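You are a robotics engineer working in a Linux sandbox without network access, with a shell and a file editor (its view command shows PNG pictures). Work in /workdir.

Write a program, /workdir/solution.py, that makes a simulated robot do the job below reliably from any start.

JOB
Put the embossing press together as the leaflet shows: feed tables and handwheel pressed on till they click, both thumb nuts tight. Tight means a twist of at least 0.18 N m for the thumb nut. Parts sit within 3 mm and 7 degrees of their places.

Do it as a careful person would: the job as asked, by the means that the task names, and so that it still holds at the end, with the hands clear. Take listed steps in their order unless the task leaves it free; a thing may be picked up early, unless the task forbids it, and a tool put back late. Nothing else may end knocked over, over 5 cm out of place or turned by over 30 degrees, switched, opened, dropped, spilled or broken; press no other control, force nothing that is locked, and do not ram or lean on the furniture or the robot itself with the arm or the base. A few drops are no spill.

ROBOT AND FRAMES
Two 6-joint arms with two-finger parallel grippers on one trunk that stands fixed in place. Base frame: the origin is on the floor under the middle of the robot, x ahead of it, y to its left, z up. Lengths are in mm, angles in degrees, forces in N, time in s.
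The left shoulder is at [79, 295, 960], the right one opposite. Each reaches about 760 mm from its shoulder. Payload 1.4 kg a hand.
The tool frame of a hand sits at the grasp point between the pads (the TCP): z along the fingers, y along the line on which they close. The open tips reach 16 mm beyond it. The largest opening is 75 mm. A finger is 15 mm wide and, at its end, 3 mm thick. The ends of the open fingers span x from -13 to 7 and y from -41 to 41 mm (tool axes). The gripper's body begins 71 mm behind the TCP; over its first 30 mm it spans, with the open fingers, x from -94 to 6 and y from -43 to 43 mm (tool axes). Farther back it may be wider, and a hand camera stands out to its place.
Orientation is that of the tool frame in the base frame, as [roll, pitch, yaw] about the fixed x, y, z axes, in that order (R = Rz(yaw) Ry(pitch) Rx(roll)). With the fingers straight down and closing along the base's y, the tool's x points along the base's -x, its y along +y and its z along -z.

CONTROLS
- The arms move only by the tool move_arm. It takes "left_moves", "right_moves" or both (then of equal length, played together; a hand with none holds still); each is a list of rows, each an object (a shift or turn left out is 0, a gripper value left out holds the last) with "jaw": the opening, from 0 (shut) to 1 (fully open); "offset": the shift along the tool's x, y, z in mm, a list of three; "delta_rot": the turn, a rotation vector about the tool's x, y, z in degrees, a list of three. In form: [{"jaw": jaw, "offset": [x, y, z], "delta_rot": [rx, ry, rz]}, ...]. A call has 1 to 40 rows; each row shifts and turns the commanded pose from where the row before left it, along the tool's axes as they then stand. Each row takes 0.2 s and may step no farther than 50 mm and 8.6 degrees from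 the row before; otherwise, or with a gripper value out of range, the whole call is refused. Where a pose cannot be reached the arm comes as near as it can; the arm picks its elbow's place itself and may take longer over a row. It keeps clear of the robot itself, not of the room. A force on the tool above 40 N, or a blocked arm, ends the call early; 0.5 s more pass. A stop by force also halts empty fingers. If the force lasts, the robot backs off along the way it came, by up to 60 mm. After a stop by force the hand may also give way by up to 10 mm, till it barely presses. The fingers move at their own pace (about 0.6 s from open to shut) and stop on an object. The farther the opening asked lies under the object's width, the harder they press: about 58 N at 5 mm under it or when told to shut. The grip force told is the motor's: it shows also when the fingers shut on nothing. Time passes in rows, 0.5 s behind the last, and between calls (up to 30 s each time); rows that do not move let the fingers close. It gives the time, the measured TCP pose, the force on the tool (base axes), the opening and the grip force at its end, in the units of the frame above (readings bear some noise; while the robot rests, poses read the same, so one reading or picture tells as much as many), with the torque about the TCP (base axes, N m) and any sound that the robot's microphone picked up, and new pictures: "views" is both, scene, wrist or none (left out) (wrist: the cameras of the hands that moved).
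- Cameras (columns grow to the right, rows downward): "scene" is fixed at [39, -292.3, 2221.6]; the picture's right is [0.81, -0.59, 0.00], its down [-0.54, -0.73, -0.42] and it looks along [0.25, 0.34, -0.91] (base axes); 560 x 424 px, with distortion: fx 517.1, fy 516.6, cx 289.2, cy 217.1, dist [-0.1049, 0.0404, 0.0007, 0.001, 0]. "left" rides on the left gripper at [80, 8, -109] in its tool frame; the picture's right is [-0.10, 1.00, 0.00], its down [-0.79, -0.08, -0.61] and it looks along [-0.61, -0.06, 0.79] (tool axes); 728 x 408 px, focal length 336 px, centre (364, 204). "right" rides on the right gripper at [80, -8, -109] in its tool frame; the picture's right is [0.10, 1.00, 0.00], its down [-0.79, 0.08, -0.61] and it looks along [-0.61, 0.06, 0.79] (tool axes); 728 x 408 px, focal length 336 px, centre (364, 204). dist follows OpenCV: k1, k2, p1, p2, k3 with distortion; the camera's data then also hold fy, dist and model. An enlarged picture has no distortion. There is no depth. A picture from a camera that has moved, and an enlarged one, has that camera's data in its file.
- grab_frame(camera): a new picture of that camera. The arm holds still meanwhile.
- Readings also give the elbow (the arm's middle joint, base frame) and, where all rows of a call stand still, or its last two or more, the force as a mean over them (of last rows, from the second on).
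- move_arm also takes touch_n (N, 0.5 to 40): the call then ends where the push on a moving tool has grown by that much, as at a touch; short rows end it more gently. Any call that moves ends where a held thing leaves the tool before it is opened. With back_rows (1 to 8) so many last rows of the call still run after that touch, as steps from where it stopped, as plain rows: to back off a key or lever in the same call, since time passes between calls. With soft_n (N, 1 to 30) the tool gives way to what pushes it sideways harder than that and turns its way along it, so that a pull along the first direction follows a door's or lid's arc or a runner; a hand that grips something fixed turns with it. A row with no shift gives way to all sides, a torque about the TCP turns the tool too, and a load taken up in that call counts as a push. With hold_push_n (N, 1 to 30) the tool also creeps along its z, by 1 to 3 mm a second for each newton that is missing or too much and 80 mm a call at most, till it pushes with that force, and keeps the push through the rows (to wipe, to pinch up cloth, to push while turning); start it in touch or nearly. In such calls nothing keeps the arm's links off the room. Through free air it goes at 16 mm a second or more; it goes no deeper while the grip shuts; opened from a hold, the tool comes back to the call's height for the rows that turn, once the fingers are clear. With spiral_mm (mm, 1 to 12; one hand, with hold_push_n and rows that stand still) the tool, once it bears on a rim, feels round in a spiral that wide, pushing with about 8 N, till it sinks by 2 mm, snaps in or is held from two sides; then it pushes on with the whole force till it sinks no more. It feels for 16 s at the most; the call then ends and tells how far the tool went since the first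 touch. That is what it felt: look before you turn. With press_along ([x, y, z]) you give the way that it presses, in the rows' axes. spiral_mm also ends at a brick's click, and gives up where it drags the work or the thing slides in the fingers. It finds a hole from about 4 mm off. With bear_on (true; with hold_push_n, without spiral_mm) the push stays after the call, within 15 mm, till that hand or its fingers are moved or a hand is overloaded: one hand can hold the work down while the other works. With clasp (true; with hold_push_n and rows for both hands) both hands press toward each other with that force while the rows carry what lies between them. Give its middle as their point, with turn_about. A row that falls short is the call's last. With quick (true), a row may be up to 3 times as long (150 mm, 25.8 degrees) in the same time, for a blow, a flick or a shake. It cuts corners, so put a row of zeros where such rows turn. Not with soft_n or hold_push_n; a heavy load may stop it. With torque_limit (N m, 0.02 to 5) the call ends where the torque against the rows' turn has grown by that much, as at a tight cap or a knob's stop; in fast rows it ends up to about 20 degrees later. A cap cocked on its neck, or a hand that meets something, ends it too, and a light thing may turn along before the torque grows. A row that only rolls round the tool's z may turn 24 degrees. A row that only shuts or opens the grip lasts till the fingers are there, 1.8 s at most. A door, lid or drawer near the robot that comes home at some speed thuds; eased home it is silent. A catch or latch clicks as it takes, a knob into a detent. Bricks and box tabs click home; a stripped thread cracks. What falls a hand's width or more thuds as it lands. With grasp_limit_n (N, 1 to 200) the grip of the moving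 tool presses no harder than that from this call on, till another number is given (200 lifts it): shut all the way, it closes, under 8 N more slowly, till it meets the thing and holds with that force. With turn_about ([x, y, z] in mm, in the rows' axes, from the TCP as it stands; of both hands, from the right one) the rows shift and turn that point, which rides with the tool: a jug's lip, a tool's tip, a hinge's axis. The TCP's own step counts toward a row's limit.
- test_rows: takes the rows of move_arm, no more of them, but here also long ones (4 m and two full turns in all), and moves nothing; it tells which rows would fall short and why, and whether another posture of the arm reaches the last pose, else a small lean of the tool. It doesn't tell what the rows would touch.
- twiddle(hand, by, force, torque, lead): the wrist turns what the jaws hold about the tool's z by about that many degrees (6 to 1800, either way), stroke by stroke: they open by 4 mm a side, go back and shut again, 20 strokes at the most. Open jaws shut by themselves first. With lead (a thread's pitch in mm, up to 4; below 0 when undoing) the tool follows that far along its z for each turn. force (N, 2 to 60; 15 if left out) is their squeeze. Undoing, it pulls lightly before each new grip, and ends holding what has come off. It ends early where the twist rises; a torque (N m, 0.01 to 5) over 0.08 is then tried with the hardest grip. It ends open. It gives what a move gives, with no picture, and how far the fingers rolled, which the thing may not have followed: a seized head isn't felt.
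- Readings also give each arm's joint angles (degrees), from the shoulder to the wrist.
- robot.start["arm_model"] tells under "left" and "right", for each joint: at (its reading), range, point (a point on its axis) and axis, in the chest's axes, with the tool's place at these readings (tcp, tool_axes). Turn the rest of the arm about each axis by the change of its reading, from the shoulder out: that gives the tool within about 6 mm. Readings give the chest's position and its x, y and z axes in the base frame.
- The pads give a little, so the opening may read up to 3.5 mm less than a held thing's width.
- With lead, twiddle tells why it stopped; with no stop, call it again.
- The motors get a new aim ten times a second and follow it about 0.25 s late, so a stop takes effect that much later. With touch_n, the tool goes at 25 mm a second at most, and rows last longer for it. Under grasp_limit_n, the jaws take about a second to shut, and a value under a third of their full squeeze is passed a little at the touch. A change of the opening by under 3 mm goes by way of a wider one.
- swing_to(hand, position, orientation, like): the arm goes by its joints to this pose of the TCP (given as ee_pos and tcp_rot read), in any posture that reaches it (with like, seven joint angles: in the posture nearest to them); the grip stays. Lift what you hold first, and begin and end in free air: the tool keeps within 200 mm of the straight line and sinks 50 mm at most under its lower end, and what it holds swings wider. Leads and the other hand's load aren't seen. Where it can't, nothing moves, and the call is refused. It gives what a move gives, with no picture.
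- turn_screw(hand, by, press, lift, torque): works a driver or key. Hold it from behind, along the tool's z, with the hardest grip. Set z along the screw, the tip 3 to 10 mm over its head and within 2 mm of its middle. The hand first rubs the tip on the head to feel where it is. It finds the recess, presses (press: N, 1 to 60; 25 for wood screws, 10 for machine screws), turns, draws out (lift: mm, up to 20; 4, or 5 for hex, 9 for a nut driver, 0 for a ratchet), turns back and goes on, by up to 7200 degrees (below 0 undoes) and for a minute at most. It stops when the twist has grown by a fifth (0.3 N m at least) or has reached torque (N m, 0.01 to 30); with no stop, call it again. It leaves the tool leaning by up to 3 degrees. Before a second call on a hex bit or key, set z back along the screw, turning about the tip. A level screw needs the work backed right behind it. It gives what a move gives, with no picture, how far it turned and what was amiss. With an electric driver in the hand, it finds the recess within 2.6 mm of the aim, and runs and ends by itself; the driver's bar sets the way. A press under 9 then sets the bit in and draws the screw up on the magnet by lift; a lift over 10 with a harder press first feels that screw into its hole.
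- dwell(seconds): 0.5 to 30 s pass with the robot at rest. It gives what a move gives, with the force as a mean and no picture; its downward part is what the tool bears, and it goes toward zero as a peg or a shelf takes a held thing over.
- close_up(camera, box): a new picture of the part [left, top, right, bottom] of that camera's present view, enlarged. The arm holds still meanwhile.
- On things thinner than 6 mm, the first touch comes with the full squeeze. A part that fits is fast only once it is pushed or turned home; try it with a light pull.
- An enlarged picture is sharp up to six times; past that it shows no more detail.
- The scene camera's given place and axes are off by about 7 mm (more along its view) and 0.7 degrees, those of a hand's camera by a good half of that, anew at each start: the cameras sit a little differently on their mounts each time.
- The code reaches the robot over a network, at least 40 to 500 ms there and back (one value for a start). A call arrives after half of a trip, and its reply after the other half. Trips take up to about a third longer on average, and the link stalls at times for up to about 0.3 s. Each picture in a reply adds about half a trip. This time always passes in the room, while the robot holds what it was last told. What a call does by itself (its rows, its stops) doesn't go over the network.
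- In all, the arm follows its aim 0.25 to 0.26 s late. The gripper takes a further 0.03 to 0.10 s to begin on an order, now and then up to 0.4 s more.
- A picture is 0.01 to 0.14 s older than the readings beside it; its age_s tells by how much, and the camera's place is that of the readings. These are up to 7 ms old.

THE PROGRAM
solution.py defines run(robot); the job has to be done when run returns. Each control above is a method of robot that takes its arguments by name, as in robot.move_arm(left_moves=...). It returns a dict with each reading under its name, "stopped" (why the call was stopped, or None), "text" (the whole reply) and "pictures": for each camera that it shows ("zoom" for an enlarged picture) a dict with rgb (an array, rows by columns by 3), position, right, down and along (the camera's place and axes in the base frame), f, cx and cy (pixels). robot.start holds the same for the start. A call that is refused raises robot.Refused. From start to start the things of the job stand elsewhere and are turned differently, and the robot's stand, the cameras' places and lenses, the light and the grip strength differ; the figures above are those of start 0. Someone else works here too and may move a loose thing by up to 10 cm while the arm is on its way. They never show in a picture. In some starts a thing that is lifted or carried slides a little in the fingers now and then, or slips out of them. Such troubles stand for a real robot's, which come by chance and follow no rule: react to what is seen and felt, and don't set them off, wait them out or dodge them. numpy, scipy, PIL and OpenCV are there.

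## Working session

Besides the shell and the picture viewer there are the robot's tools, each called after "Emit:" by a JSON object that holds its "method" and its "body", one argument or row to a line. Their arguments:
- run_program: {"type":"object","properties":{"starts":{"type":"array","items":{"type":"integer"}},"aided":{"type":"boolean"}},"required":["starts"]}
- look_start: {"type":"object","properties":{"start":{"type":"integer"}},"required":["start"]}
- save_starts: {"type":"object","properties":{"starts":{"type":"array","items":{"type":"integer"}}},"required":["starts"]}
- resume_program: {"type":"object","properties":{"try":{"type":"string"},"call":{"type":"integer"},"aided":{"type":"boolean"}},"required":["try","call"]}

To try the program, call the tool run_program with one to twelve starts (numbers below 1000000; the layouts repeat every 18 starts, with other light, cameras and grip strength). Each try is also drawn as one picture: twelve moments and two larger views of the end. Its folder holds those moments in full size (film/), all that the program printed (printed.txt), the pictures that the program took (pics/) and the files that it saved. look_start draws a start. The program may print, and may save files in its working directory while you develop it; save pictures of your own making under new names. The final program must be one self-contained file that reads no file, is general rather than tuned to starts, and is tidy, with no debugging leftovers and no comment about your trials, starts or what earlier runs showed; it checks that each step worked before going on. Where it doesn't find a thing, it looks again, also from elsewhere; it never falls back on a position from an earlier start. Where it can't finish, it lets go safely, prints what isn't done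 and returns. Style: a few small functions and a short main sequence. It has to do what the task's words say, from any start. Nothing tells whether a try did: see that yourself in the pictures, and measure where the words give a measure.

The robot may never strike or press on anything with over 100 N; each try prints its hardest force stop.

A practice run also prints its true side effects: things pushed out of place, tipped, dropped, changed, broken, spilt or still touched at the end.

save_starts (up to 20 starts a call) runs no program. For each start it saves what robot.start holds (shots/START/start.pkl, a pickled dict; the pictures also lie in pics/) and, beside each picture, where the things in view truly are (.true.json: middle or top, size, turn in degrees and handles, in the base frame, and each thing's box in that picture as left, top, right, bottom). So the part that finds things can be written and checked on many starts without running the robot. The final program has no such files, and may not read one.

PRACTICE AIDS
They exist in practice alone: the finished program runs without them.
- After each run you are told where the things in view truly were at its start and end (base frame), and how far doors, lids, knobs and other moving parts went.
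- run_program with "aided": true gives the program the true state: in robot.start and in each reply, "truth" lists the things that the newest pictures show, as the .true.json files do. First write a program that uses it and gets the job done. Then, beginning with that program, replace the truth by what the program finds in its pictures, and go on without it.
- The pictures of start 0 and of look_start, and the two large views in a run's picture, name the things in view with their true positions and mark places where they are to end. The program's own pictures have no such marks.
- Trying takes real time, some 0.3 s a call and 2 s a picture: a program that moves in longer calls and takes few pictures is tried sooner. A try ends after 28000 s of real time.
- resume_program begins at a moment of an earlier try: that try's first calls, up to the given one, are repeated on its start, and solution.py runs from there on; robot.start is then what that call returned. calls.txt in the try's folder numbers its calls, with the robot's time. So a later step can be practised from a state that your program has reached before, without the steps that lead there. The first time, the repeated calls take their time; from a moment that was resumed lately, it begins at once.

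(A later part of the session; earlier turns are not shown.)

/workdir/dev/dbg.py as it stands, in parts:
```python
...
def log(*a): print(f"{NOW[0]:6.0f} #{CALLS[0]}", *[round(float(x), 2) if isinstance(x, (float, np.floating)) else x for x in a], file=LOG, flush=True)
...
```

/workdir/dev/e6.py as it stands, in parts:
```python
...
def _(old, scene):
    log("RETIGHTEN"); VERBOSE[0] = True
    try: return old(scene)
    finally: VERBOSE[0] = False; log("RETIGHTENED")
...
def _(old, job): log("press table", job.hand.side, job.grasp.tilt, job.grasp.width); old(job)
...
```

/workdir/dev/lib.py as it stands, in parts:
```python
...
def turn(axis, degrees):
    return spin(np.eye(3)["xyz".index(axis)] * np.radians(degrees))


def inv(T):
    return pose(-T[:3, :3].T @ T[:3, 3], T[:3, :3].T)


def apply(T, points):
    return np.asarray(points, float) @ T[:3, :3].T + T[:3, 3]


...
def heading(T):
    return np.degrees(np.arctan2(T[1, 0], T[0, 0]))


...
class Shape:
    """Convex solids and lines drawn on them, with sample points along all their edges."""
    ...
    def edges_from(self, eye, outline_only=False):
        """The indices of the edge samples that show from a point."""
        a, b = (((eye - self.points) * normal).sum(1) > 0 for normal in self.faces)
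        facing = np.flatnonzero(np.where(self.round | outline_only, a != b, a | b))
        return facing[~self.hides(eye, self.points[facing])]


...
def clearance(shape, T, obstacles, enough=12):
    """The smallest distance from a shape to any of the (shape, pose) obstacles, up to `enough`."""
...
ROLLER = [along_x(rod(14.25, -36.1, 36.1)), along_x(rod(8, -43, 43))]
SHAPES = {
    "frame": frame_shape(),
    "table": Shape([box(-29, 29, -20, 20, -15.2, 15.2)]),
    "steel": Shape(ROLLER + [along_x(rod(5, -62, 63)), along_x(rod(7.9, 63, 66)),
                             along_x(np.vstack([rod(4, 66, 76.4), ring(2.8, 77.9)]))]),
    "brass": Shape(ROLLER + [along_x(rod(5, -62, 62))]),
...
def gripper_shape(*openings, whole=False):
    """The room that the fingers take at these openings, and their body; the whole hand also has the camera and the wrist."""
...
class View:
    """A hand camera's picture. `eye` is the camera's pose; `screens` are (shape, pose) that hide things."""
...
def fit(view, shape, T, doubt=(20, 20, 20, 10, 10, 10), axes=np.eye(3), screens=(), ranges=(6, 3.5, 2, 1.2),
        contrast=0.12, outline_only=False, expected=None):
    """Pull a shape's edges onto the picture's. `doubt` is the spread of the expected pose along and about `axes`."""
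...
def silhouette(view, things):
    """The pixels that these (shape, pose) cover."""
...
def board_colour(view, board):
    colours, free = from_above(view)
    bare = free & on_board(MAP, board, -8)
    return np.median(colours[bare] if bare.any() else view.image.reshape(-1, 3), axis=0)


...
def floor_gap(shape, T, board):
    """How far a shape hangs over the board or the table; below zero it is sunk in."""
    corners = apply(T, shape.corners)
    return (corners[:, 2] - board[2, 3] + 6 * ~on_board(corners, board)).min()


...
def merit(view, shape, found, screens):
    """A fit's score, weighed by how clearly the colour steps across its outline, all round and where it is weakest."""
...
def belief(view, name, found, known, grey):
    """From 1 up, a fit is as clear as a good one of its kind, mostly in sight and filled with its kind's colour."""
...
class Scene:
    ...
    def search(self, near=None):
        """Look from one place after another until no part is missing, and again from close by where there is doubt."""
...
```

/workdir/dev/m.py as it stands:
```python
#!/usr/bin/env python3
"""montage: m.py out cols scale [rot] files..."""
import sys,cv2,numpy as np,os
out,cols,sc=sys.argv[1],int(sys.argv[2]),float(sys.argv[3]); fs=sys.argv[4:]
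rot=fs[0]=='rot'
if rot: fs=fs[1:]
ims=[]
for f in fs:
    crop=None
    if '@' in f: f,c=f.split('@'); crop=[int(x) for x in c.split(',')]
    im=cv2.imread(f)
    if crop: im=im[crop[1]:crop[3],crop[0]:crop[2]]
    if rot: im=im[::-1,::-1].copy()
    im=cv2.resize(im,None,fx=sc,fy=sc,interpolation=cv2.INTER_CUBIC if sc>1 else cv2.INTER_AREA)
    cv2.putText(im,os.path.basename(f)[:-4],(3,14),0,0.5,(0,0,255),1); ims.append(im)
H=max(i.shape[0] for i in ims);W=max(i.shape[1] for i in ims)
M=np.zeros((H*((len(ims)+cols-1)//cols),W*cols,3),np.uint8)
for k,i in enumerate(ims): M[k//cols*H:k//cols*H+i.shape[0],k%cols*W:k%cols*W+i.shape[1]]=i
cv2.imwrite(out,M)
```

```bash
cd /workdir; awk '/#344 PICK block left/,/#404 TROUBLE/' runs/023_start232/log.txt | cut -c1-210; cd runs/023_start232; python3 ../../dev/m.py /workdir/dev/a.png 3 0.7 o14[3-9]*.jpg o15[0-5]*.jpg 2>&1 | tail -1; ls o14* o15[0-5]* | grep jpg
```

```text
   540 #344 PICK block left cost 5.1 w21 tilt-20 skew0 from [ 473.7  -22.   774.7 -101.4    0. ] to [ 500.7  159.8  811.8 -101.4    0.6] SEAT
   557 #351     land left [ 0.1  0.8  1.1  0.2 -0.2 -0.1]
   557 #352 locate block 18 0.7 260 moved [-2.7 -1.8  2.5 -0.5 -0.2 -0. ] true[461.0, -34.0, 775.0] y75.0 t0 err[10.  10.2  2.2] o140_l_block 0.3s
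   557 #352 recognise block [471.  -23.8 777.2] -> 0.7 263 [470.6 -23.5 777.7  79.3   1.4] true[461.0, -34.0, 775.0] y75.0 t0 err[ 9.6 10.5  2.7] o141_r_block 0.7s
   560 #353     land left [ 1.6 -1.6  0.7 -0.3 -0.2  0. ]
   562 #354    held width 20.2 grip [-2.2  0.  -0.5  0.   0.   0. ] q [-41.8  56.3  64.4  40.5  -9.8 -26.9]
   569 #359 locate frame 18 0.68 1040 moved [-1.1  4.1 -0.8  0.6 -0.7  0.3] true[480.0, 98.0, 814.0] y-105.0 t0 err[ 9.3 16.5  0.9] o142_l_frame 0.6s
   574 #362     land left [0.3 2.5 1.5 0.1 0.  0.1]
   574 #363 locate frame 18 0.7 1056 moved [-0.6 -2.3 -0.2  0.2 -0.1 -0.2] true[480.0, 98.0, 814.0] y-105.0 t0 err[ 8.7 14.2  0.6] o143_l_frame 0.5s
   574 #363   gauge block grip moved [-0.7 -0.2  1.3 -0.2 -2.6  0.4] in seat axes [ 0.1  1.3 52.6  2.6  0.  -0.2] relerr[ 0.2  1.  -2.9] w 20.2
   580 #366     land left [-0.6  0.1 -0.4  0.3 -0.1 -0. ]
   580 #367 locate frame 5 0.68 1070 moved [-0.8  0.3 -0.7  0.   0.1 -0.1] true[480.0, 98.0, 814.0] y-105.0 t0 err[ 8.  14.5 -0. ] o144_l_frame 0.2s
   580 #367   gauge block grip moved [-0.3  0.1  0.4  0.1 -0.2 -0. ] in seat axes [ 0.   1.6 45.3  0.3 -0.4  0.1] relerr[ 0.1  1.4 -3.2] w 20.2
   586 #370     land left [-0.4 -0.2  0.  -0.1  0.2  0. ]
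   586 #371 locate frame 5 0.68 1082 moved [-0.   0.   0.   0.  -0.1 -0.1] true[480.0, 98.0, 814.0] y-105.0 t0 err[ 8.  14.5 -0. ] o145_l_frame 0.3s
   586 #371   gauge block grip moved [-0.1 -0.   0.1  0.1 -0.1 -0.2] in seat axes [-0.3  0.5 44.4  0.2 -0.1  0.2] relerr[ 0.5  1.5 -3.1] w 20.2
   588 #372     height 32.95
   590 #373     height 5.78
   590 #373     height 5.78
   595 #377 locate frame 5 0.68 1113 moved [ 0.  -0.1  0.6 -0.1 -0.  -0. ] true[480.0, 98.0, 814.0] y-105.0 t0 err[ 8.  14.4  0.5] o146_l_frame 0.2s
   595 #377   sight block 0.87 143 in seat axes [-0.1 -0.4  2.1  0.2 -7.7  0.3] relerr[ 0.9 -0.5 -1.3] o147_s_block
   601 #380     land left [-0.7  1.9  1.   0.1  0.  -0.1]
   606 #383 locate frame 5 0.69 1179 moved [ 0.5 -0.8  0.8 -0.1 -0.1  0.1] true[480.0, 98.0, 814.0] y-105.0 t0 err[ 8.4 13.7  1.2] o148_l_frame 0.2s
   606 #383   sight block 0.83 108 in seat axes [-0.  -0.4  2.   0.2 -8.1  0.3] relerr[ 0.9 -0.5 -1.4] o149_s_block
   611 #386     land left [-2.6  0.7 -0.2  0.3  0.3 -0.1]
   617 #389 locate frame 5 0.67 1082 moved [ 0.1  0.3 -0.1  0.1 -0.   0. ] true[480.0, 98.0, 814.0] y-105.0 t0 err[ 8.5 14.   1.1] o150_l_frame 0.2s
   617 #389   sight block 0.83 138 in seat axes [-0.2 -0.6  2.7  0.2 -7.4 -0.5] relerr[ 0.8 -0.8 -1.6] o151_s_block
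   622 #392     land left [-1.   1.6  0.3  0.1  0.3  0.1]
   628 #395 locate frame 5 0.68 1085 moved [-0.  -0.1 -0.2 -0.1  0.1 -0.1] true[480.0, 98.0, 814.0] y-105.0 t0 err[ 8.5 13.9  0.9] o152_l_frame 0.2s
   628 #395   sight block 0.83 144 in seat axes [-0.2 -0.7  2.7  0.1 -7.7  0. ] relerr[ 0.7 -0.8 -1.7] o153_s_block
   633 #399 locate frame 18 0.74 1228 moved [-0.2  3.4 -0.8  0.7 -0.1 -0.1] true[480.0, 98.0, 814.0] y-105.0 t0 err[ 8.3 17.2  0.2] o154_l_frame 0.6s
   633 #399   sight block 0.72 117 in seat axes [ 0.1 -0.5  2.3 -0.2  8.5 -0.2] relerr[ 1.5 -0.5 -2.1] o155_s_block
   633 #399 TROUBLE the block does not sit right | confirm < settle_block < install < watched
   640 #404 locate frame 25 0.71 1408 moved [ 0.1 -1.4  0.6 -0.7  0.  -0.1] true[480.0, 98.0, 814.0] y-105.0 t0 err[ 8.3 15.9  0.7] o156_l_frame 0.4s
   640 #404    have brass [614.3 268.2 781.3  93.9   2.4]
   640 #404    have bridge [ 634.9 -120.9  777.8   93.7    0.9]
   640 #404    have nut [ 587.  -305.9  769.6   17.6    0.6]
   640 #404    have nut [523.6 -68.7 775.8  15.7   1.9]
   640 #404    have block [ 497.4  163.6  813.9 -101.7    9.5]
   640 #404    have wheel [ 566.7 -173.2  789.4  -87.1    5.8]
   640 #404    frame [ 488.4  113.9  766.6 -101.6    0.5] rests [array([614.3, 268.2]), array([550. , 264.1]), array([ 634.9, -120.9]), array([ 566.7, -173.2])] missing []
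   640 #404 TROUBLE no block can be reached | choose < install < watched
o140_l_block.jpg
o141_r_block.jpg
o142_l_frame.jpg
o143_l_frame.jpg
o144_l_frame.jpg
o145_l_frame.jpg
o146_l_frame.jpg
o147_s_block.jpg
o148_l_frame.jpg
o149_s_block.jpg
o150_l_frame.jpg
o151_s_block.jpg
o152_l_frame.jpg
o153_s_block.jpg
o154_l_frame.jpg
o155_s_block.jpg
```

```bash
cd /workdir/runs/023_start232; python3 ../../dev/m.py /workdir/dev/a.png 2 1.0 o145*.jpg o147*.jpg o153*.jpg o155*.jpg; cd /workdir; grep -h -E "sight block" runs/02[0-3]_start*/log.txt | awk '{print}' | sed -E 's/.*in seat axes \[([^]]*)\].*/\1/' | awk '{a=($5<0?-$5:$5); if (a>5) c++; n++} END {print c, n}'; for d in runs/0{19,20,21,22,23}_start*; do awk -v d=$d '/PICK block.*SEAT/{s=$0; seq=""} /sight block/{ sub(/.*in seat axes \[/,""); sub(/\].*/,""); split($0,a," "); seq=seq" "a[5]} /SEATED block|does not sit/{ if (seq ~ /[ -][5-9]\.|[ -]1[0-9]\./) print d, seq, substr(s,14,60); seq="" }' $d/log.txt; done
```

```text
38 128
runs/022_start200  -7.5 -0.9 -1.2 ICK block right cost 8.8 w21 tilt-20 skew0 from [ 526.3 -199
runs/022_start205  7.7 0.7 0.9 ICK block left cost 3.3 w21 tilt0 skew0 from [349.5 190.9 77
runs/022_start207  0.2 7.9 -0.2 ICK block right cost 3.6 w21 tilt-10 skew0 from [ 390.4 -224
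runs/022_start207  -8.1 0. -0.1 ICK block right cost 5.1 w21 tilt-10 skew0 from [ 325.2 -349
runs/022_start208  7.8 0.3 0.4 ICK block left cost 3.4 w21 tilt0 skew0 from [ 306.6  155.6 
runs/022_start212  -8. -0.4 -0.4 ICK block left cost 3.2 w21 tilt0 skew0 from [267.1 125.7 77
runs/022_start213  0.2 -8. -0.4 ICK block right cost 3.1 w21 tilt0 skew0 from [ 362.4 -205. 
runs/022_start217  7.8 -0.6 7.9 -0.3 ICK block left cost 3.4 w21 tilt0 skew0 from [297.3 196.7 77
runs/022_start220  -0.2 -7.5 -0.2 ICK block right cost 3.4 w21 tilt0 skew0 from [ 261.3 -207.9
runs/022_start220  -8.1 -8.7 -0.1 -0. ICK block right cost 3.7 w21 tilt-10 skew0 from [ 303.7 -397
runs/022_start224  7.2 7.7 0. 7.9 0.3 ICK block right cost 3.7 w21 tilt-10 skew0 from [ 302.1  -83
runs/023_start226  -7.9 -0.4 -0.6 ICK block left cost 3.3 w21 tilt0 skew0 from [ 306.8  153.  
runs/023_start227  -7.4 0.2 0.2 ICK block left cost 4.0 w21 tilt10 skew0 from [ 541.3  143.3
runs/023_start228  -7.6 -0.3 -0.4 ICK block left cost 3.5 w21 tilt10 skew0 from [225.1 -32.1 7
runs/023_start229  -7.5 0.1 -0. ICK block left cost 3.4 w21 tilt0 skew0 from [377.   61.  77
runs/023_start230  -8.1 -7.7 -7.9 -0.3 ICK block right cost 3.2 w21 tilt0 skew0 from [ 274.3 -209.7
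runs/023_start231  8.2 0.5 -0.3 ICK block right cost 3.3 w21 tilt-10 skew0 from [ 358.6 -207
runs/023_start232  -7.7 -8.1 -7.4 -7.7 8.5 ICK block left cost 5.1 w21 tilt-20 skew0 from [ 473.7  -22.
runs/023_start233  0. -7.6 0.1 ICK block left cost 3.8 w21 tilt-10 skew0 from [ 487.    49.
runs/023_start234  -7.8 -7.4 -0.1 -0.1 ICK block right cost 10.1 w21 tilt-30 skew0 from [532.1  17.
runs/023_start236  8.3 8.3 8. -0.2 ICK block right cost 3.4 w21 tilt-10 skew0 from [ 457.9 -293
runs/023_start237  -8.3 -8.2 -0.6 -0.4 ICK block right cost 5.3 w21 tilt-20 skew0 from [ 561.3 -438
runs/023_start241  8.1 7.7 0.3 0.2 ICK block left cost 3.3 w21 tilt0 skew0 from [ 370.3  170.1 
```

View /workdir/dev/a.png

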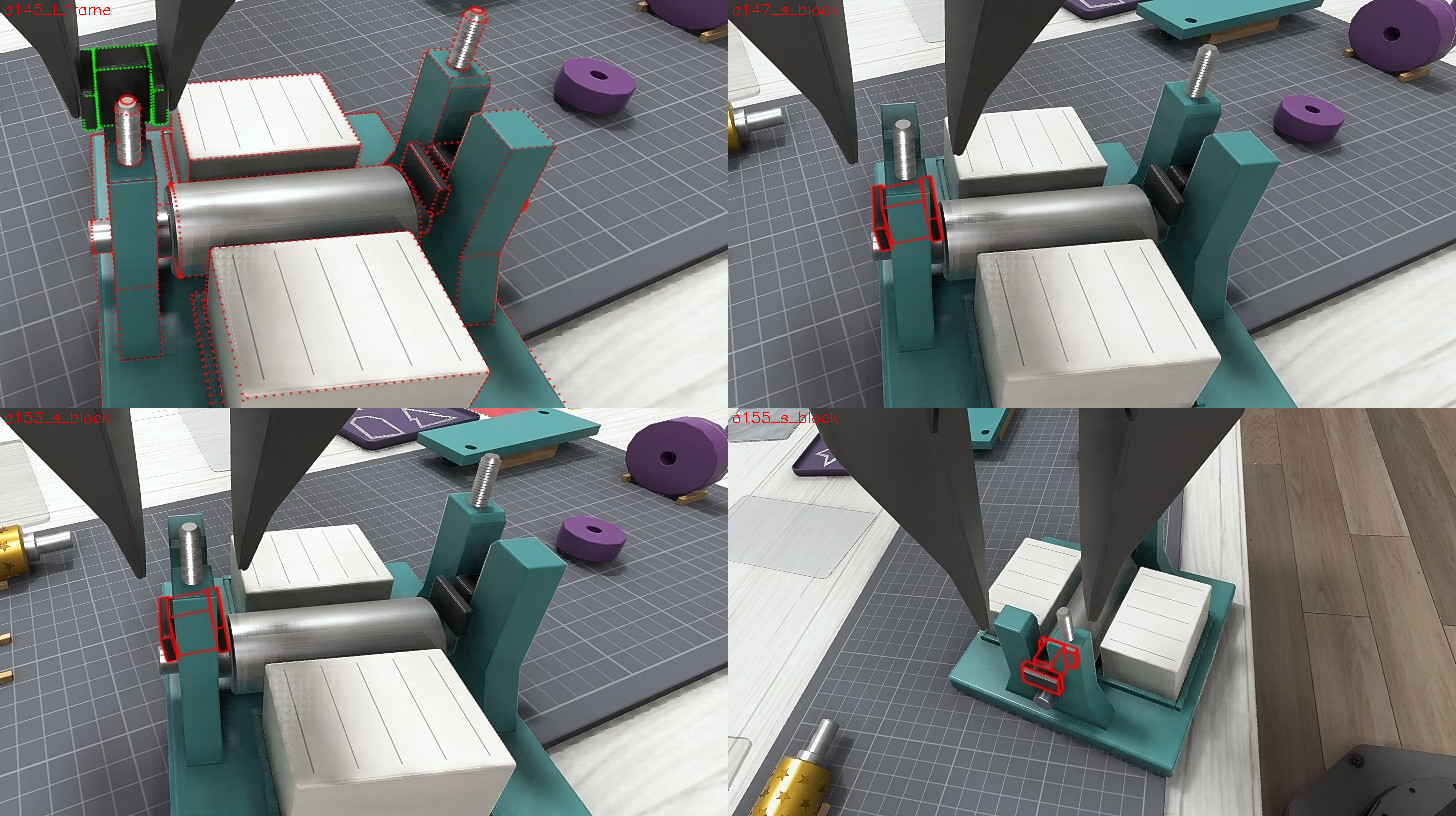

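```bash
cd /workdir; grep -E -A1 "recognise bridge|CLOSER bridge" runs/023_start233/log.txt | grep -E "bridge|plausible" | head -24 | cut -c1-200; grep -E "lettering|learn" runs/023_start233/log.txt | cut -c1-200; grep -E "PICK|sight steel|gauge steel" runs/023_start233/log.txt | cut -c1-200
```

```text
    52 #30 recognise bridge [414.9 395.7 781. ] -> 0.48 389 [404.3 376.8 754.3 109.9   7.6] true[419.0, -414.0, 770.0] y92.0 t0 err[-14.3 791.1 -16.2] o010_r_bridge 0.7s
    79 #50 recognise bridge [ 418.4 -392.3  781. ] -> 0.75 374 [ 422.9 -413.2  769.9   92.5    1. ] true[419.0, -414.0, 770.0] y92.0 t0 err[ 3.9  0.8 -1.8] o026_r_bridge 0.7s
    79 #50    plausible 0.81
    79 #51 recognise bridge [ 420.8 -449.7  781. ] -> 0.58 355 [ 430.1 -424.7  759.    96.8    7.9] true[419.0, -414.0, 770.0] y92.0 t0 err[ 10.9 -11.2 -11.7] o027_r_bridge 0.7s
    79 #51    plausible 0.56
    79 #69 CLOSER bridge [ 422.  -412.7  769.5]
   106 #73 recognise bridge [ 422.  -412.7  769.5] -> 0.72 354 [ 419.4 -416.8  769.    92.5    1. ] true[419.0, -414.0, 770.0] y92.0 t0 err[ 0.3 -2.7 -2.7] o047_r_bridge 0.9s
   168 #115 recognise bridge [ 418.  -373.4  781. ] -> 0.8 389 [ 425.9 -408.1  769.8   92.4    0.4] true[419.0, -414.0, 770.0] y92.0 t0 err[ 6.8  5.9 -2. ] o077_r_bridge 0.8s
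   168 #115    plausible 0.93
   168 #116 recognise bridge [ 420.4 -430.6  781. ] -> 0.51 369 [ 430.5 -428.5  765.8   91.9    1.2] true[419.0, -414.0, 770.0] y92.0 t0 err[ 11.4 -14.5  -5.8] o078_r_bridge 0.7s
   207 #136 recognise bridge [ 419.7 -377.9  781. ] -> 0.65 389 [ 421.5 -410.3  773.6   91.5    2.8] true[419.0, -414.0, 770.0] y92.0 t0 err[2.5 3.9 2.1] o086_r_bridge 0.7s
   207 #136    plausible 0.68
   207 #137 recognise bridge [ 422.1 -435.2  781. ] -> 0.77 389 [ 424.  -416.2  768.9   92.3    1.4] true[419.0, -414.0, 770.0] y92.0 t0 err[ 5.  -2.1 -2.8] o087_r_bridge 0.8s
   207 #137    plausible 0.8
   233 #149 recognise bridge [ 420.9 -374.7  781. ] -> 0.62 125 [ 421.9 -403.5  771.8   92.4    5.4] true[419.0, -414.0, 770.0] y92.0 t0 err[ 3.2 10.8  0.9] o091_r_bridge 0.6s
   233 #149    plausible 0.33
   618 #370 recognise bridge [ 420.5 -358.7  781. ] -> 0.46 156 [ 423.3 -378.4  771.6   88.4    4.7] true[419.0, -414.0, 770.0] y92.0 t0 err[ 4.3 35.9  0.3] o141_r_bridge 0.5s
   632 #376 recognise bridge [412.  396.4 781. ] -> 0.43 311 [416.9 402.  771.1  44.4  14.6] true[419.0, -414.0, 770.0] y92.0 t0 err[ -1.3 815.3   1.6] o143_r_bridge 0.5s
   642 #382 recognise bridge [ 421.9 -422.6  781. ] -> 0.82 355 [ 423.9 -413.9  770.4   92.4    1.2] true[419.0, -414.0, 770.0] y92.0 t0 err[ 4.9  0.2 -1.3] o145_r_bridge 0.7s
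   642 #382    plausible 0.72
   642 #383 recognise bridge [ 421.9 -479.8  781. ] -> 0.38 389 [ 429.3 -458.9  766.3   95.9    4.3] true[419.0, -414.0, 770.0] y92.0 t0 err[ 10.2 -45.2  -5. ] o146_r_bridge 0.7s
   642 #383 CLOSER bridge [ 423.1 -413.8  769.7]
   649 #387 recognise bridge [ 423.1 -413.8  769.7] -> 0.72 355 [ 419.4 -416.9  769.    92.3    1.2] true[419.0, -414.0, 770.0] y92.0 t0 err[ 0.3 -2.9 -2.7] o148_r_bridge 0.6s
   679 #401 recognise bridge [ 419.9 -375.1  781. ] -> 0.63 295 [ 424.8 -392.5  771.2   91.4    1.4] true[419.0, -414.0, 770.0] y92.0 t0 err[ 5.7 21.6 -0.5] o152_r_bridge 0.7s
     8 #5    learn left [ 0.   0.1  0.1  1.6 -0.8  0.1] board [406.1 -39.5 765.9   5.3   0. ] frame False
    14 #10    lettering -0.25
    14 #10    learn left [ 0.   0.3  0.1  1.3 -0.8  0.2] board [407.7 -40.9 765.6   5.3   0. ] frame [430.1 -49.8 766.3  95.3   0.6]
    18 #13    lettering 0
    18 #13    learn left [-0.   0.3  0.2  1.3 -0.7  1.3] board [404.6 -42.6 765.6   4.2   0. ] frame [428.1 -50.3 766.4  94.2   0.5]
    30 #18    learn right [-0.3 -0.  -0.1 -0.1  1.4  0.4] board [397.9 -44.7 765.3   2.7   0. ] frame [424.6 -51.1 766.6  92.7   0.4]
    35 #21    lettering -0.24
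    35 #21    learn right [ 0.7  0.1 -0.2  0.3  1.8  3. ] board [397.3 -45.  765.1   1.    0. ] frame [429.7 -47.3 766.3  90.9   0.3]
    40 #24    lettering 0
    40 #24    learn right [ 0.7 -0.  -0.   0.1  1.8  3.2] board [397.2 -44.6 764.9   0.7   0. ] frame [430.3 -46.4 766.4  90.7   0.4]
   247 #154 PICK table right cost 1.5 w58 tilt-10 skew0 from [304.5  24.4 780.2 -37.9   0.3] to [467.3 -46.  794.1 -89.3   0.4] SEAT
   296 #181 PICK table left cost 2.8 w40 tilt-20 skew0 from [310.5 175.6 780.3 -31.4   0.8] to [393.4 -47.3 793.7 -89.2   0.6] SEAT
   352 #214 PICK frame right cost 0.1 w11.9 tilt0 skew0 from [427.3 -49.1 767.3 -89.2   0.6] to [362.2 -45.1 765.7 -74.3   0. ] STAGE
   387 #233 PICK steel left cost 12.3 w28 tilt-10 skew0 from [400.6 147.  779.4  91.1  18.6] to [376.7 -48.2 797.2 -75.9   0.4] SEAT
   426 #252   gauge steel grip moved [ 1.1 -0.3 -1.4  0.   0.  -0.1] in seat axes [-0.6 -0.4 63.9 -0.4  0.2  0. ] relerr[15.7 -2.1 -2. ] w 27.2
   431 #255   gauge steel grip moved [ 0.1 -0.1 -0.1  0.1  0.1  0. ] in seat axes [ 2.5 -0.1 59.4 -0.1 -6.  -0.1] relerr[15.5 -2.1 -0.6] w 27.2
   437 #258   gauge steel grip moved [ 0.1 -0.  -0.1  0.   0.1 -0. ] in seat axes [-1.1 -0.5 21.5 -0.1  0.1 -0. ] relerr[15.1 -2.2 -1.5] w 27.2
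   442 #262   sight steel 0.75 186 in seat axes [-1.2 -0.1  0.5 -0.1  0.5 -0.5] relerr[15.  -1.9 -1.5] o109_s_steel
   442 #262 PICK block left cost 3.8 w21 tilt-10 skew0 from [ 487.    49.4  774.4 -104.6    2.6] to [364.3  -2.3 812.1 -76.3   0.5] SEAT
   492 #294 PICK block right cost 3.8 w21 tilt-10 skew0 from [ 494.  -349.3  769.3 -178.8   27.7] to [388.8 -97.9 810.5 -76.5   0.2] SEAT
   542 #324 PICK brass left cost 0.8 w28 tilt-10 skew0 from [466.  147.7 779.5 -88.8   3.6] to [377.8 -47.7 825.6 -76.1   0.5] SEAT
```

```bash
cd /workdir/runs/023_start233; grep -E -A1 "recognise steel|locate steel" log.txt | grep -E "steel|plausible" | head -12 | cut -c1-200; ls o04[4-7]*jpg; python3 ../../dev/m.py /workdir/dev/a.png 2 1.0 o046*.jpg o047*.jpg o077*.jpg o0*_r_steel.jpg o*_l_steel.jpg o109*.jpg
```

```text
    52 #35 recognise steel [406.2 138.2 780. ] -> 0.72 295 [399.6 147.1 780.6  91.1   5.5] true[401.0, 132.0, 780.0] y180.0 t90 err[-1.4 23.   0.6] o015_r_steel 0.8s
    52 #35    plausible 1.21
   403 #240 locate steel 18 0.6 312 moved [-7.3  1.1 -3.7  0.5  2.  -0.9] true[400.0, 132.0, 780.0] y180.0 t90 err[-6.8 24.  -4.2] o103_l_steel 0.2s
o044_r_block.jpg
o045_r_block.jpg
o046_wide.jpg
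o047_r_bridge.jpg
```

View /workdir/dev/a.png

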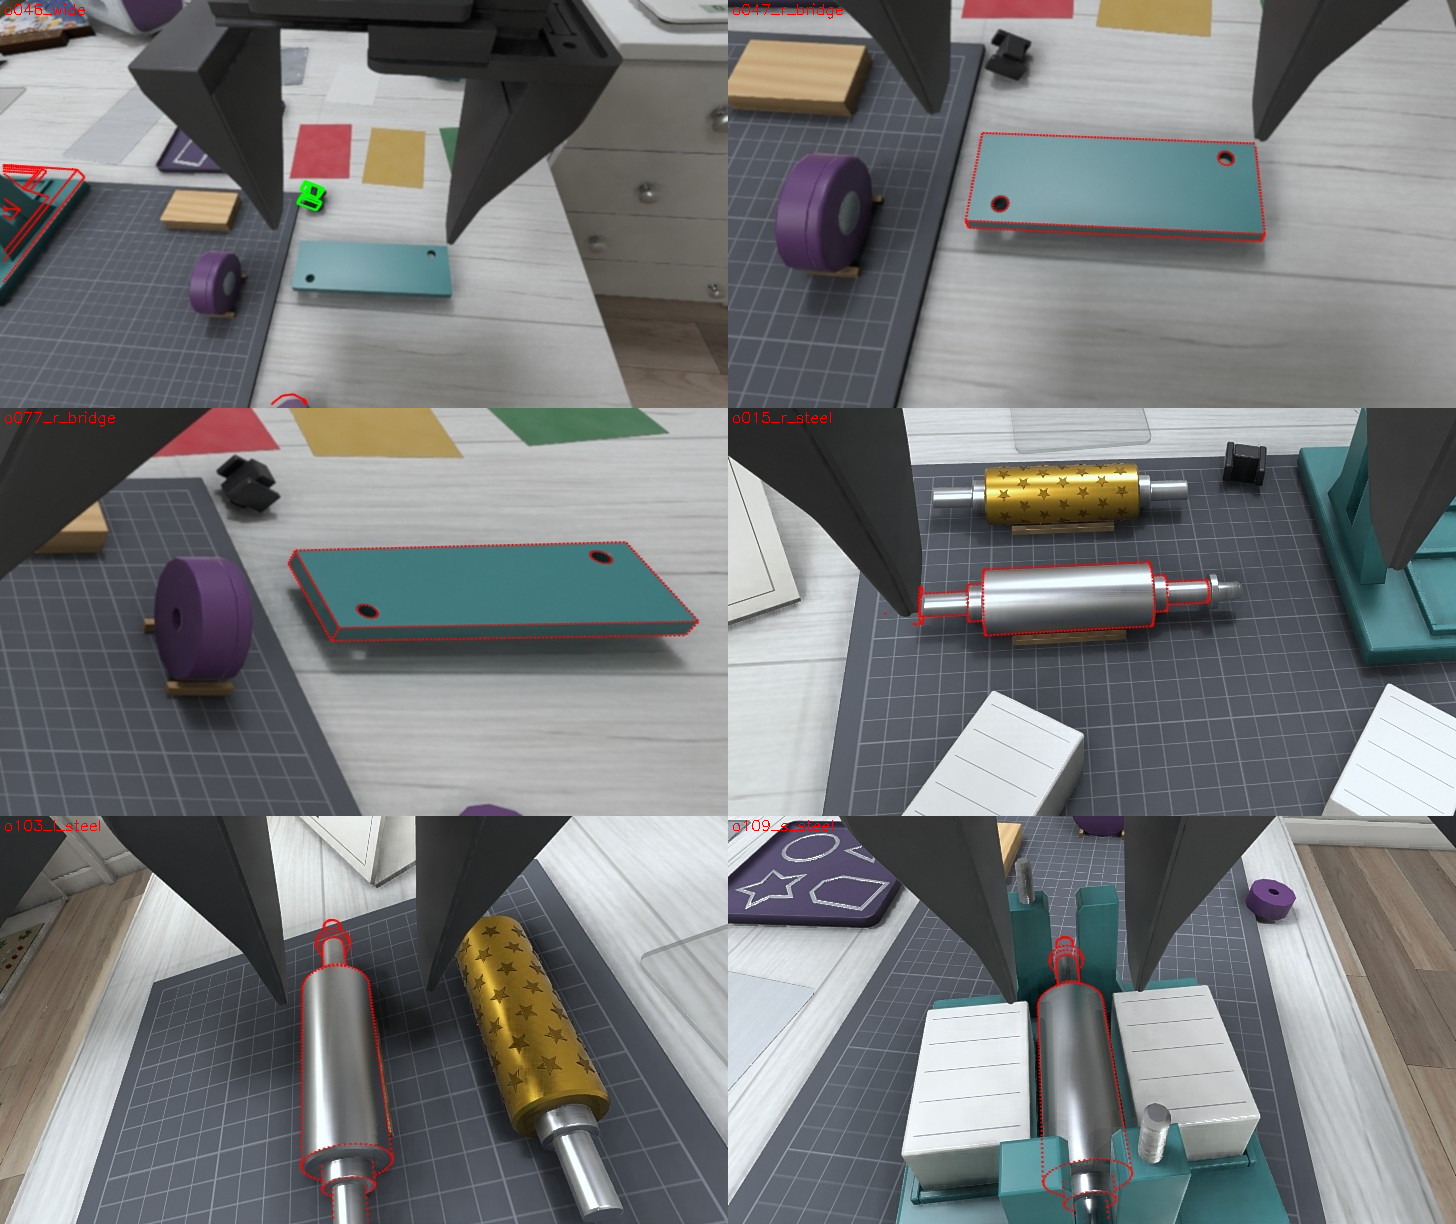

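```bash
cd /workdir; cat src/[0-9]*.py > dev/lib.py; ls dev/*.py | tr '\n' ' '; grep -l "pickle.load" dev/*.py | head; cat dev/ld.py 2>/dev/null
```

```text
dev/an1.py dev/an2.py dev/an3.py dev/an4.py dev/an5.py dev/b1.py dev/b2.py dev/b3.py dev/b4.py dev/b5.py dev/b6.py dev/b7.py dev/b8.py dev/b9.py dev/base.py dev/cal.py dev/cal2.py dev/cal3.py dev/cal4.py dev/cal5.py dev/cal6.py dev/cal7.py dev/dbg.py dev/dry.py dev/e1.py dev/e2.py dev/e3.py dev/e4.py dev/e5.py dev/e6.py dev/ed.py dev/ex.py dev/lib.py dev/m.py dev/n1.py dev/n2.py dev/ov.py dev/p1.py dev/p2.py dev/p3.py dev/p4.py dev/p5.py dev/p6.py dev/p7.py dev/p8.py dev/plot.py dev/smoke.py dev/t.py dev/t1.py dev/t10.py dev/t2.py dev/t3.py dev/t4.py dev/t4n.py dev/t5.py dev/t6.py dev/t7.py dev/t8.py dev/t9.py dev/truth.py dev/vis.py dev/w1.py dev/x1.py dev/z1.py dev/z2.py dev/z3.py dev/z4.py dev/z5.py dev/z6.py dev/an1.py
dev/an2.py
dev/an3.py
dev/an4.py
dev/b4.py
dev/b5.py
dev/b6.py
dev/b7.py
dev/cal.py
dev/cal3.py
```

```bash
cd /workdir/dev; cat > ld.py <<'E'
from lib import *
import pickle, glob
np.set_printoptions(precision=2, suppress=True, linewidth=200)
def load(f):
    d = pickle.load(open(f, 'rb'))
    rgb = cv2.imdecode(d['png'], 1)
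    d['view'] = View(dict(rgb=rgb, f=d['f'], cx=d['cx'], cy=d['cy']), d['eye'], [(gripper_shape(round(d['width'])), d['tool'])])
    d['known'] = ([(SHAPES['frame'], d['frame'])] if d['frame'] is not None else []) + [(SHAPES[k], T) for k, T, g in d['loose'] if g is None] + [(SHAPES[k], d['frame'] @ s) for k, s in d['seated']]
    return d
E
cat > u1.py <<'E'
from ld import *
R='/workdir/runs/023_start233/'
for w, f in (('o046_wide','o047_r_bridge'),('o076_wide','o077_r_bridge'),('o147_wide','o148_r_bridge')):
    d=load(R+f+'.pkl'); 
    ws=sorted(x for x in glob.glob(R+'o*_wide.pkl') if x<R+f)
    wd=load(ws[-1]); v=d['view']; T=d['items'][0]; sh=SHAPES['bridge']
    found=fit(v,sh,T,ranges=(2,1.2)); grey=board_colour(wd['view'],d['board'])
    col=v.image[silhouette(v,[(sh,found.T)])>silhouette(v,v.screens)]-grey
    r,g,b=col.T
    print(f, found.score, 'merit', merit(v,sh,found,d['known']), 'seen', found.count/len(sh.edges_from(apply(inv(T), v.eye[:3,3]))), 'teal', np.percentile(np.minimum(g,b)-r,[5,25,50,75,95]), 'hang', floor_gap(sh,T,d['board']), 'clear', clearance(sh,T,d['known'],1), grey, belief(v,'bridge',found,d['known'],grey))
E
python3 u1.py
```

```text
o047_r_bridge 0.7226601474789891 merit 0.3880887873483601 seen 0.9971830985915493 teal [0.11 0.13 0.16 0.23 0.29] hang -2.3473543689042344 clear 1 [4.75 4.78 4.85] 0.14058405918017297
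o077_r_bridge 0.8007005986878174 merit 0.6028125492171311 seen 1.0 teal [0.14 0.35 0.37 0.38 0.39] hang -0.8523815453207817 clear 1 [4.76 4.83 4.88] 0.9274039218725094
o148_r_bridge 0.7202561910257557 merit 0.3886405060061293 seen 1.0 teal [0.11 0.14 0.16 0.23 0.3 ] hang -2.5412396373844786 clear 1 [4.8  4.83 4.9 ] 0.14640452951335386
```

```bash
cd /workdir/dev; cat > u2.py <<'E'
import re,glob,sys,numpy as np,collections
D=collections.defaultdict(lambda:([],[]))
for f in sorted(sum([glob.glob(f'/workdir/runs/{r}_start*/log.txt') for r in sys.argv[1:]],[])):
    L=open(f).read().splitlines()
    for a,b in zip(L,L[1:]):
        m=re.search(r'recognise (\w+) .*err\[(.*?)\] (\S+)',a)
        if m and 'plausible' in b:
            e=np.array(m[2].split(),float); p=float(b.split()[-1])
            D[m[1]][int(np.linalg.norm(e[:2])>33)].append((p,f.split('/')[3][-3:]+'/'+m[3][:4]))
for k,(t,f) in D.items():
    print(k,'true',len(t),np.percentile([x[0] for x in t],[5,25,50,75]).round(2),'false',len(f),sorted(f)[::-1][:9])
E
python3 u2.py 019 020 021 022 023
```

```text
brass true 40 [0.96 1.19 1.27 1.33] false 0 []
table true 177 [0.3  0.63 0.9  1.24] false 120 [(0.82, '212/o547'), (0.59, '234/o082'), (0.59, '216/o092'), (0.56, '212/o119'), (0.54, '236/o016'), (0.54, '212/o911'), (0.54, '212/o587'), (0.54, '212/o264'), (0.53, '212/o123')]
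steel true 48 [0.89 1.1  1.17 1.28] false 3 [(0.43, '207/o023'), (0.4, '207/o022'), (0.28, '231/o026')]
nut true 81 [0.99 1.1  1.18 1.31] false 40 [(1.41, '232/o051'), (0.46, '209/o057'), (0.46, '208/o050'), (0.44, '228/o045'), (0.44, '226/o043'), (0.44, '210/o058'), (0.44, '208/o055'), (0.43, '209/o055'), (0.43, '208/o045')]
bridge true 187 [0.32 0.52 0.76 0.92] false 8 [(0.7, '228/o012'), (0.47, '237/o010'), (0.39, '213/o016'), (0.39, '207/o011'), (0.31, '214/o011'), (0.28, '231/o015'), (0.27, '207/o011'), (0.26, '236/o057')]
wheel true 131 [0.46 0.78 0.89 1.02] false 137 [(1.38, '232/o083'), (0.82, '224/o040'), (0.72, '228/o035'), (0.66, '241/o036'), (0.66, '216/o036'), (0.66, '208/o035'), (0.64, '226/o025'), (0.63, '229/o037'), (0.6, '214/o037')]
block true 146 [0.32 0.7  1.19 1.36] false 121 [(0.71, '222/o021'), (0.67, '232/o324'), (0.65, '232/o611'), (0.6, '222/o024'), (0.54, '232/o585'), (0.54, '216/o024'), (0.52, '232/o742'), (0.51, '234/o023'), (0.49, '232/o966')]
```

```bash
cd /workdir/dev; cat > u3.py <<'E'
from ld import *
import sys
STUB=Shape(SHAPES['steel'].solids[3:])
def evid(v,T,known):
    out=[]
    for E in (T, T@turn('z',180)):
        scr=[(Shape(SHAPES['steel'].solids[:2],spacing=20),E)] if False else []
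        k=STUB.edges_from(apply(inv(E),v.eye[:3,3]))
        f=fit(v,STUB,E,(1.5,1,1,1,1,1),E[:3,:3],known+[(BARREL,E)],ranges=(3.5,2,1.2))
        out.append((f.score, merit(v,STUB,f,known+[(BARREL,E)]) if f.count else 0, f.count/len(k)))
    return out
BARREL=Shape(ROLLER,spacing=20)
for r in sys.argv[1:]:
  for f in sorted(glob.glob(f'/workdir/runs/{r}_start*/o*_[rl]_steel.pkl')):
    d=load(f); T=d['items'][0]; tr=d['truth'].get('steel')
    if not tr: continue
    c=apply(T,SHAPES['steel'].middle)
    if np.linalg.norm(c[:2]-tr[0]['centre'][:2])>40 or d.get('score',1)<0.45: continue
    e=evid(d['view'],T,[x for x in d['known'] if x[0] is not SHAPES['steel']])
    print(f[-34:-4],f"{heading(T):5.0f}", *[f"{a:.2f}/{b:.2f}/{c:.2f} " for a,b,c in e])
E
python3 u3.py 022 023
```

```text
runs/022_start200/o015_r_steel   -89 0.59/0.35/1.00  0.26/0.03/1.00 
runs/022_start200/o061_l_steel   -89 0.55/0.17/0.75  0.23/0.05/0.18 
runs/022_start201/o015_r_steel   -89 0.54/0.27/1.00  0.33/0.05/0.66 
runs/022_start201/o068_l_steel   -90 0.68/0.24/0.77  0.00/0.00/0.00 
runs/022_start205/o021_r_steel   -89 0.57/0.33/1.00  0.24/0.04/1.00 
runs/022_start205/o063_l_steel   -89 0.00/0.00/0.00  0.31/0.08/1.01 
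runs/022_start207/o024_r_steel   -90 0.61/0.36/1.00  0.29/0.03/0.74 
runs/022_start207/o073_l_steel   -90 0.59/0.28/0.76  0.00/0.00/0.00 
runs/022_start208/o022_r_steel   -91 0.62/0.37/1.00  0.21/0.02/0.60 
runs/022_start208/o076_l_steel   -92 0.00/0.00/0.00  0.27/0.06/1.00 
runs/022_start212/o017_r_steel   -92 0.60/0.44/1.00  0.31/0.05/0.79 
runs/022_start212/o093_l_steel   -92 0.52/0.16/1.00  0.43/0.10/0.11 
runs/022_start213/o015_r_steel   -90 0.52/0.24/1.00  0.25/0.04/0.83 
runs/022_start213/o052_l_steel   -90 0.57/0.34/1.00  0.00/0.00/0.00 
runs/022_start216/o021_r_steel   -91 0.51/0.29/1.00  0.24/0.04/1.00 
runs/022_start216/o114_l_steel   -91 0.46/0.11/1.00  0.00/0.00/0.00 
runs/022_start217/o017_r_steel   -89 0.47/0.26/1.00  0.18/0.02/1.00 
runs/022_start217/o066_r_steel   -89 0.49/0.21/1.00  0.23/0.04/1.00 
runs/022_start217/o068_r_steel   -90 0.45/0.13/1.00  0.34/0.09/1.00 
runs/022_start217/o106_l_steel   -91 0.00/0.00/0.00  0.18/0.02/1.00 
runs/022_start220/o017_r_steel   -90 0.50/0.23/1.00  0.24/0.03/0.92 
runs/022_start220/o065_l_steel   -92 0.52/0.15/1.00  0.00/0.00/0.00 
runs/022_start222/o018_r_steel   -89 0.53/0.31/1.00  0.21/0.02/0.78 
runs/022_start222/o056_l_steel   -89 0.49/0.13/1.00  0.00/0.00/0.00 
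runs/022_start222/o059_r_steel   -89 0.54/0.28/1.00  0.24/0.03/1.00 
runs/022_start222/o060_l_steel   -89 0.52/0.18/1.00  0.00/0.00/0.00 
runs/022_start222/o063_r_steel   -89 0.55/0.28/1.00  0.24/0.03/1.00 
runs/022_start222/o064_l_steel   -89 0.52/0.14/0.98  0.00/0.00/0.00 
runs/022_start222/o067_r_steel   -89 0.56/0.29/1.00  0.24/0.03/1.00 
runs/022_start222/o068_l_steel   -89 0.51/0.15/1.00  0.00/0.00/0.00 
runs/022_start222/o071_r_steel   -89 0.54/0.27/1.00  0.23/0.03/1.00 
runs/022_start222/o072_l_steel   -89 0.56/0.18/1.00  0.00/0.00/0.00 
runs/022_start222/o075_r_steel   -89 0.56/0.30/1.00  0.24/0.03/1.00 
runs/022_start222/o076_l_steel   -89 0.52/0.17/1.00  0.00/0.00/0.00 
runs/022_start222/o079_r_steel   -89 0.57/0.31/1.00  0.24/0.04/1.00 
runs/022_start222/o080_l_steel   -89 0.51/0.15/1.00  0.00/0.00/0.00 
runs/022_start222/o083_r_steel   -89 0.57/0.29/1.00  0.24/0.04/1.00 
runs/022_start222/o084_l_steel   -89 0.49/0.14/1.00  0.00/0.00/0.00 
runs/022_start222/o087_r_steel   -89 0.54/0.26/1.00  0.25/0.04/1.00 
runs/022_start222/o088_l_steel   -89 0.52/0.14/1.00  0.00/0.00/0.00 
runs/022_start224/o023_r_steel   -91 0.62/0.36/1.00  0.28/0.04/1.00 
runs/022_start224/o083_l_steel   -91 0.48/0.10/1.00  0.00/0.00/0.00 
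runs/023_start226/o015_r_steel   -93 0.59/0.39/1.00  0.34/0.05/0.69 
runs/023_start226/o067_l_steel   -93 0.54/0.17/1.00  0.00/0.00/0.00 
runs/023_start227/o016_r_steel   -89 0.55/0.31/1.00  0.27/0.03/0.83 
runs/023_start227/o085_l_steel   -89 0.61/0.21/1.00  0.20/0.03/0.32 
runs/023_start228/o020_r_steel   -89 0.53/0.30/1.00  0.20/0.03/0.95 
runs/023_start228/o134_l_steel   -88 0.47/0.11/1.00  0.00/0.00/0.00 
runs/023_start229/o022_r_steel   -91 0.53/0.25/1.00  0.30/0.06/0.58 
runs/023_start229/o081_l_steel   -91 0.66/0.20/0.94  0.28/0.06/0.56 
runs/023_start230/o018_r_steel   -91 0.63/0.31/1.00  0.29/0.04/0.85 
runs/023_start230/o092_l_steel   -92 0.64/0.24/1.00  0.00/0.00/0.00 
runs/023_start231/o027_r_steel   -90 0.55/0.25/1.00  0.42/0.07/0.74 
runs/023_start231/o074_l_steel   -90 0.00/0.00/0.00  0.24/0.02/0.88 
runs/023_start232/o023_r_steel   -87 0.63/0.33/1.00  0.27/0.02/1.00 
runs/023_start232/o099_l_steel   -87 0.59/0.31/1.02  0.33/0.05/0.22 
runs/023_start233/o015_r_steel    91 0.56/0.20/0.38  0.56/0.24/1.00 
runs/023_start233/o103_l_steel    90 0.26/0.04/1.00  0.00/0.00/0.00 
runs/023_start234/o022_r_steel   -90 0.61/0.37/1.00  0.25/0.03/1.00 
runs/023_start234/o132_l_steel   -90 0.50/0.13/1.00  0.00/0.00/0.00 
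runs/023_start236/o020_r_steel   -89 0.57/0.29/1.00  0.32/0.04/0.88 
runs/023_start236/o089_l_steel   -89 0.72/0.30/0.77  0.00/0.00/0.00 
runs/023_start237/o015_r_steel   -91 0.57/0.27/1.00  0.34/0.05/0.64 
runs/023_start237/o065_l_steel   -91 0.48/0.10/0.90  0.00/0.00/0.00 
runs/023_start241/o021_r_steel   -90 0.58/0.33/1.00  0.25/0.03/1.00 
runs/023_start241/o074_l_steel   -89 0.00/0.00/0.00  0.26/0.05/1.00 
```

```bash
cd /workdir/runs; python3 ../dev/m.py /workdir/dev/a.png 3 0.66 023_start232/o051*.jpg 023_start232/o083*.jpg 022_start224/o040*.jpg 023_start228/o012*.jpg 023_start228/o035*.jpg $(ls 0*_start212/o547*.jpg); grep -h -E "o051_|o083_" 023_start232/log.txt | cut -c1-200
```

```text
    82 #75 recognise nut [ 587.4 -301.5  775. ] -> 0.79 174 [ 592.8 -308.7  762.5   17.6    0.6] true[564.0, -327.0, 768.0] y-149.0 t0 err[28.8 18.3 -7.5] o051_r_nut 0.6s
   195 #135 recognise wheel [ 542.7 -153.7  790. ] -> 0.78 194 [ 563.9 -170.6  792.1  -87.1    5.8] true[541.0, -195.0, 790.0] y180.0 t90 err[22.9 24.4  2.1] o083_r_wheel 0.6s
```

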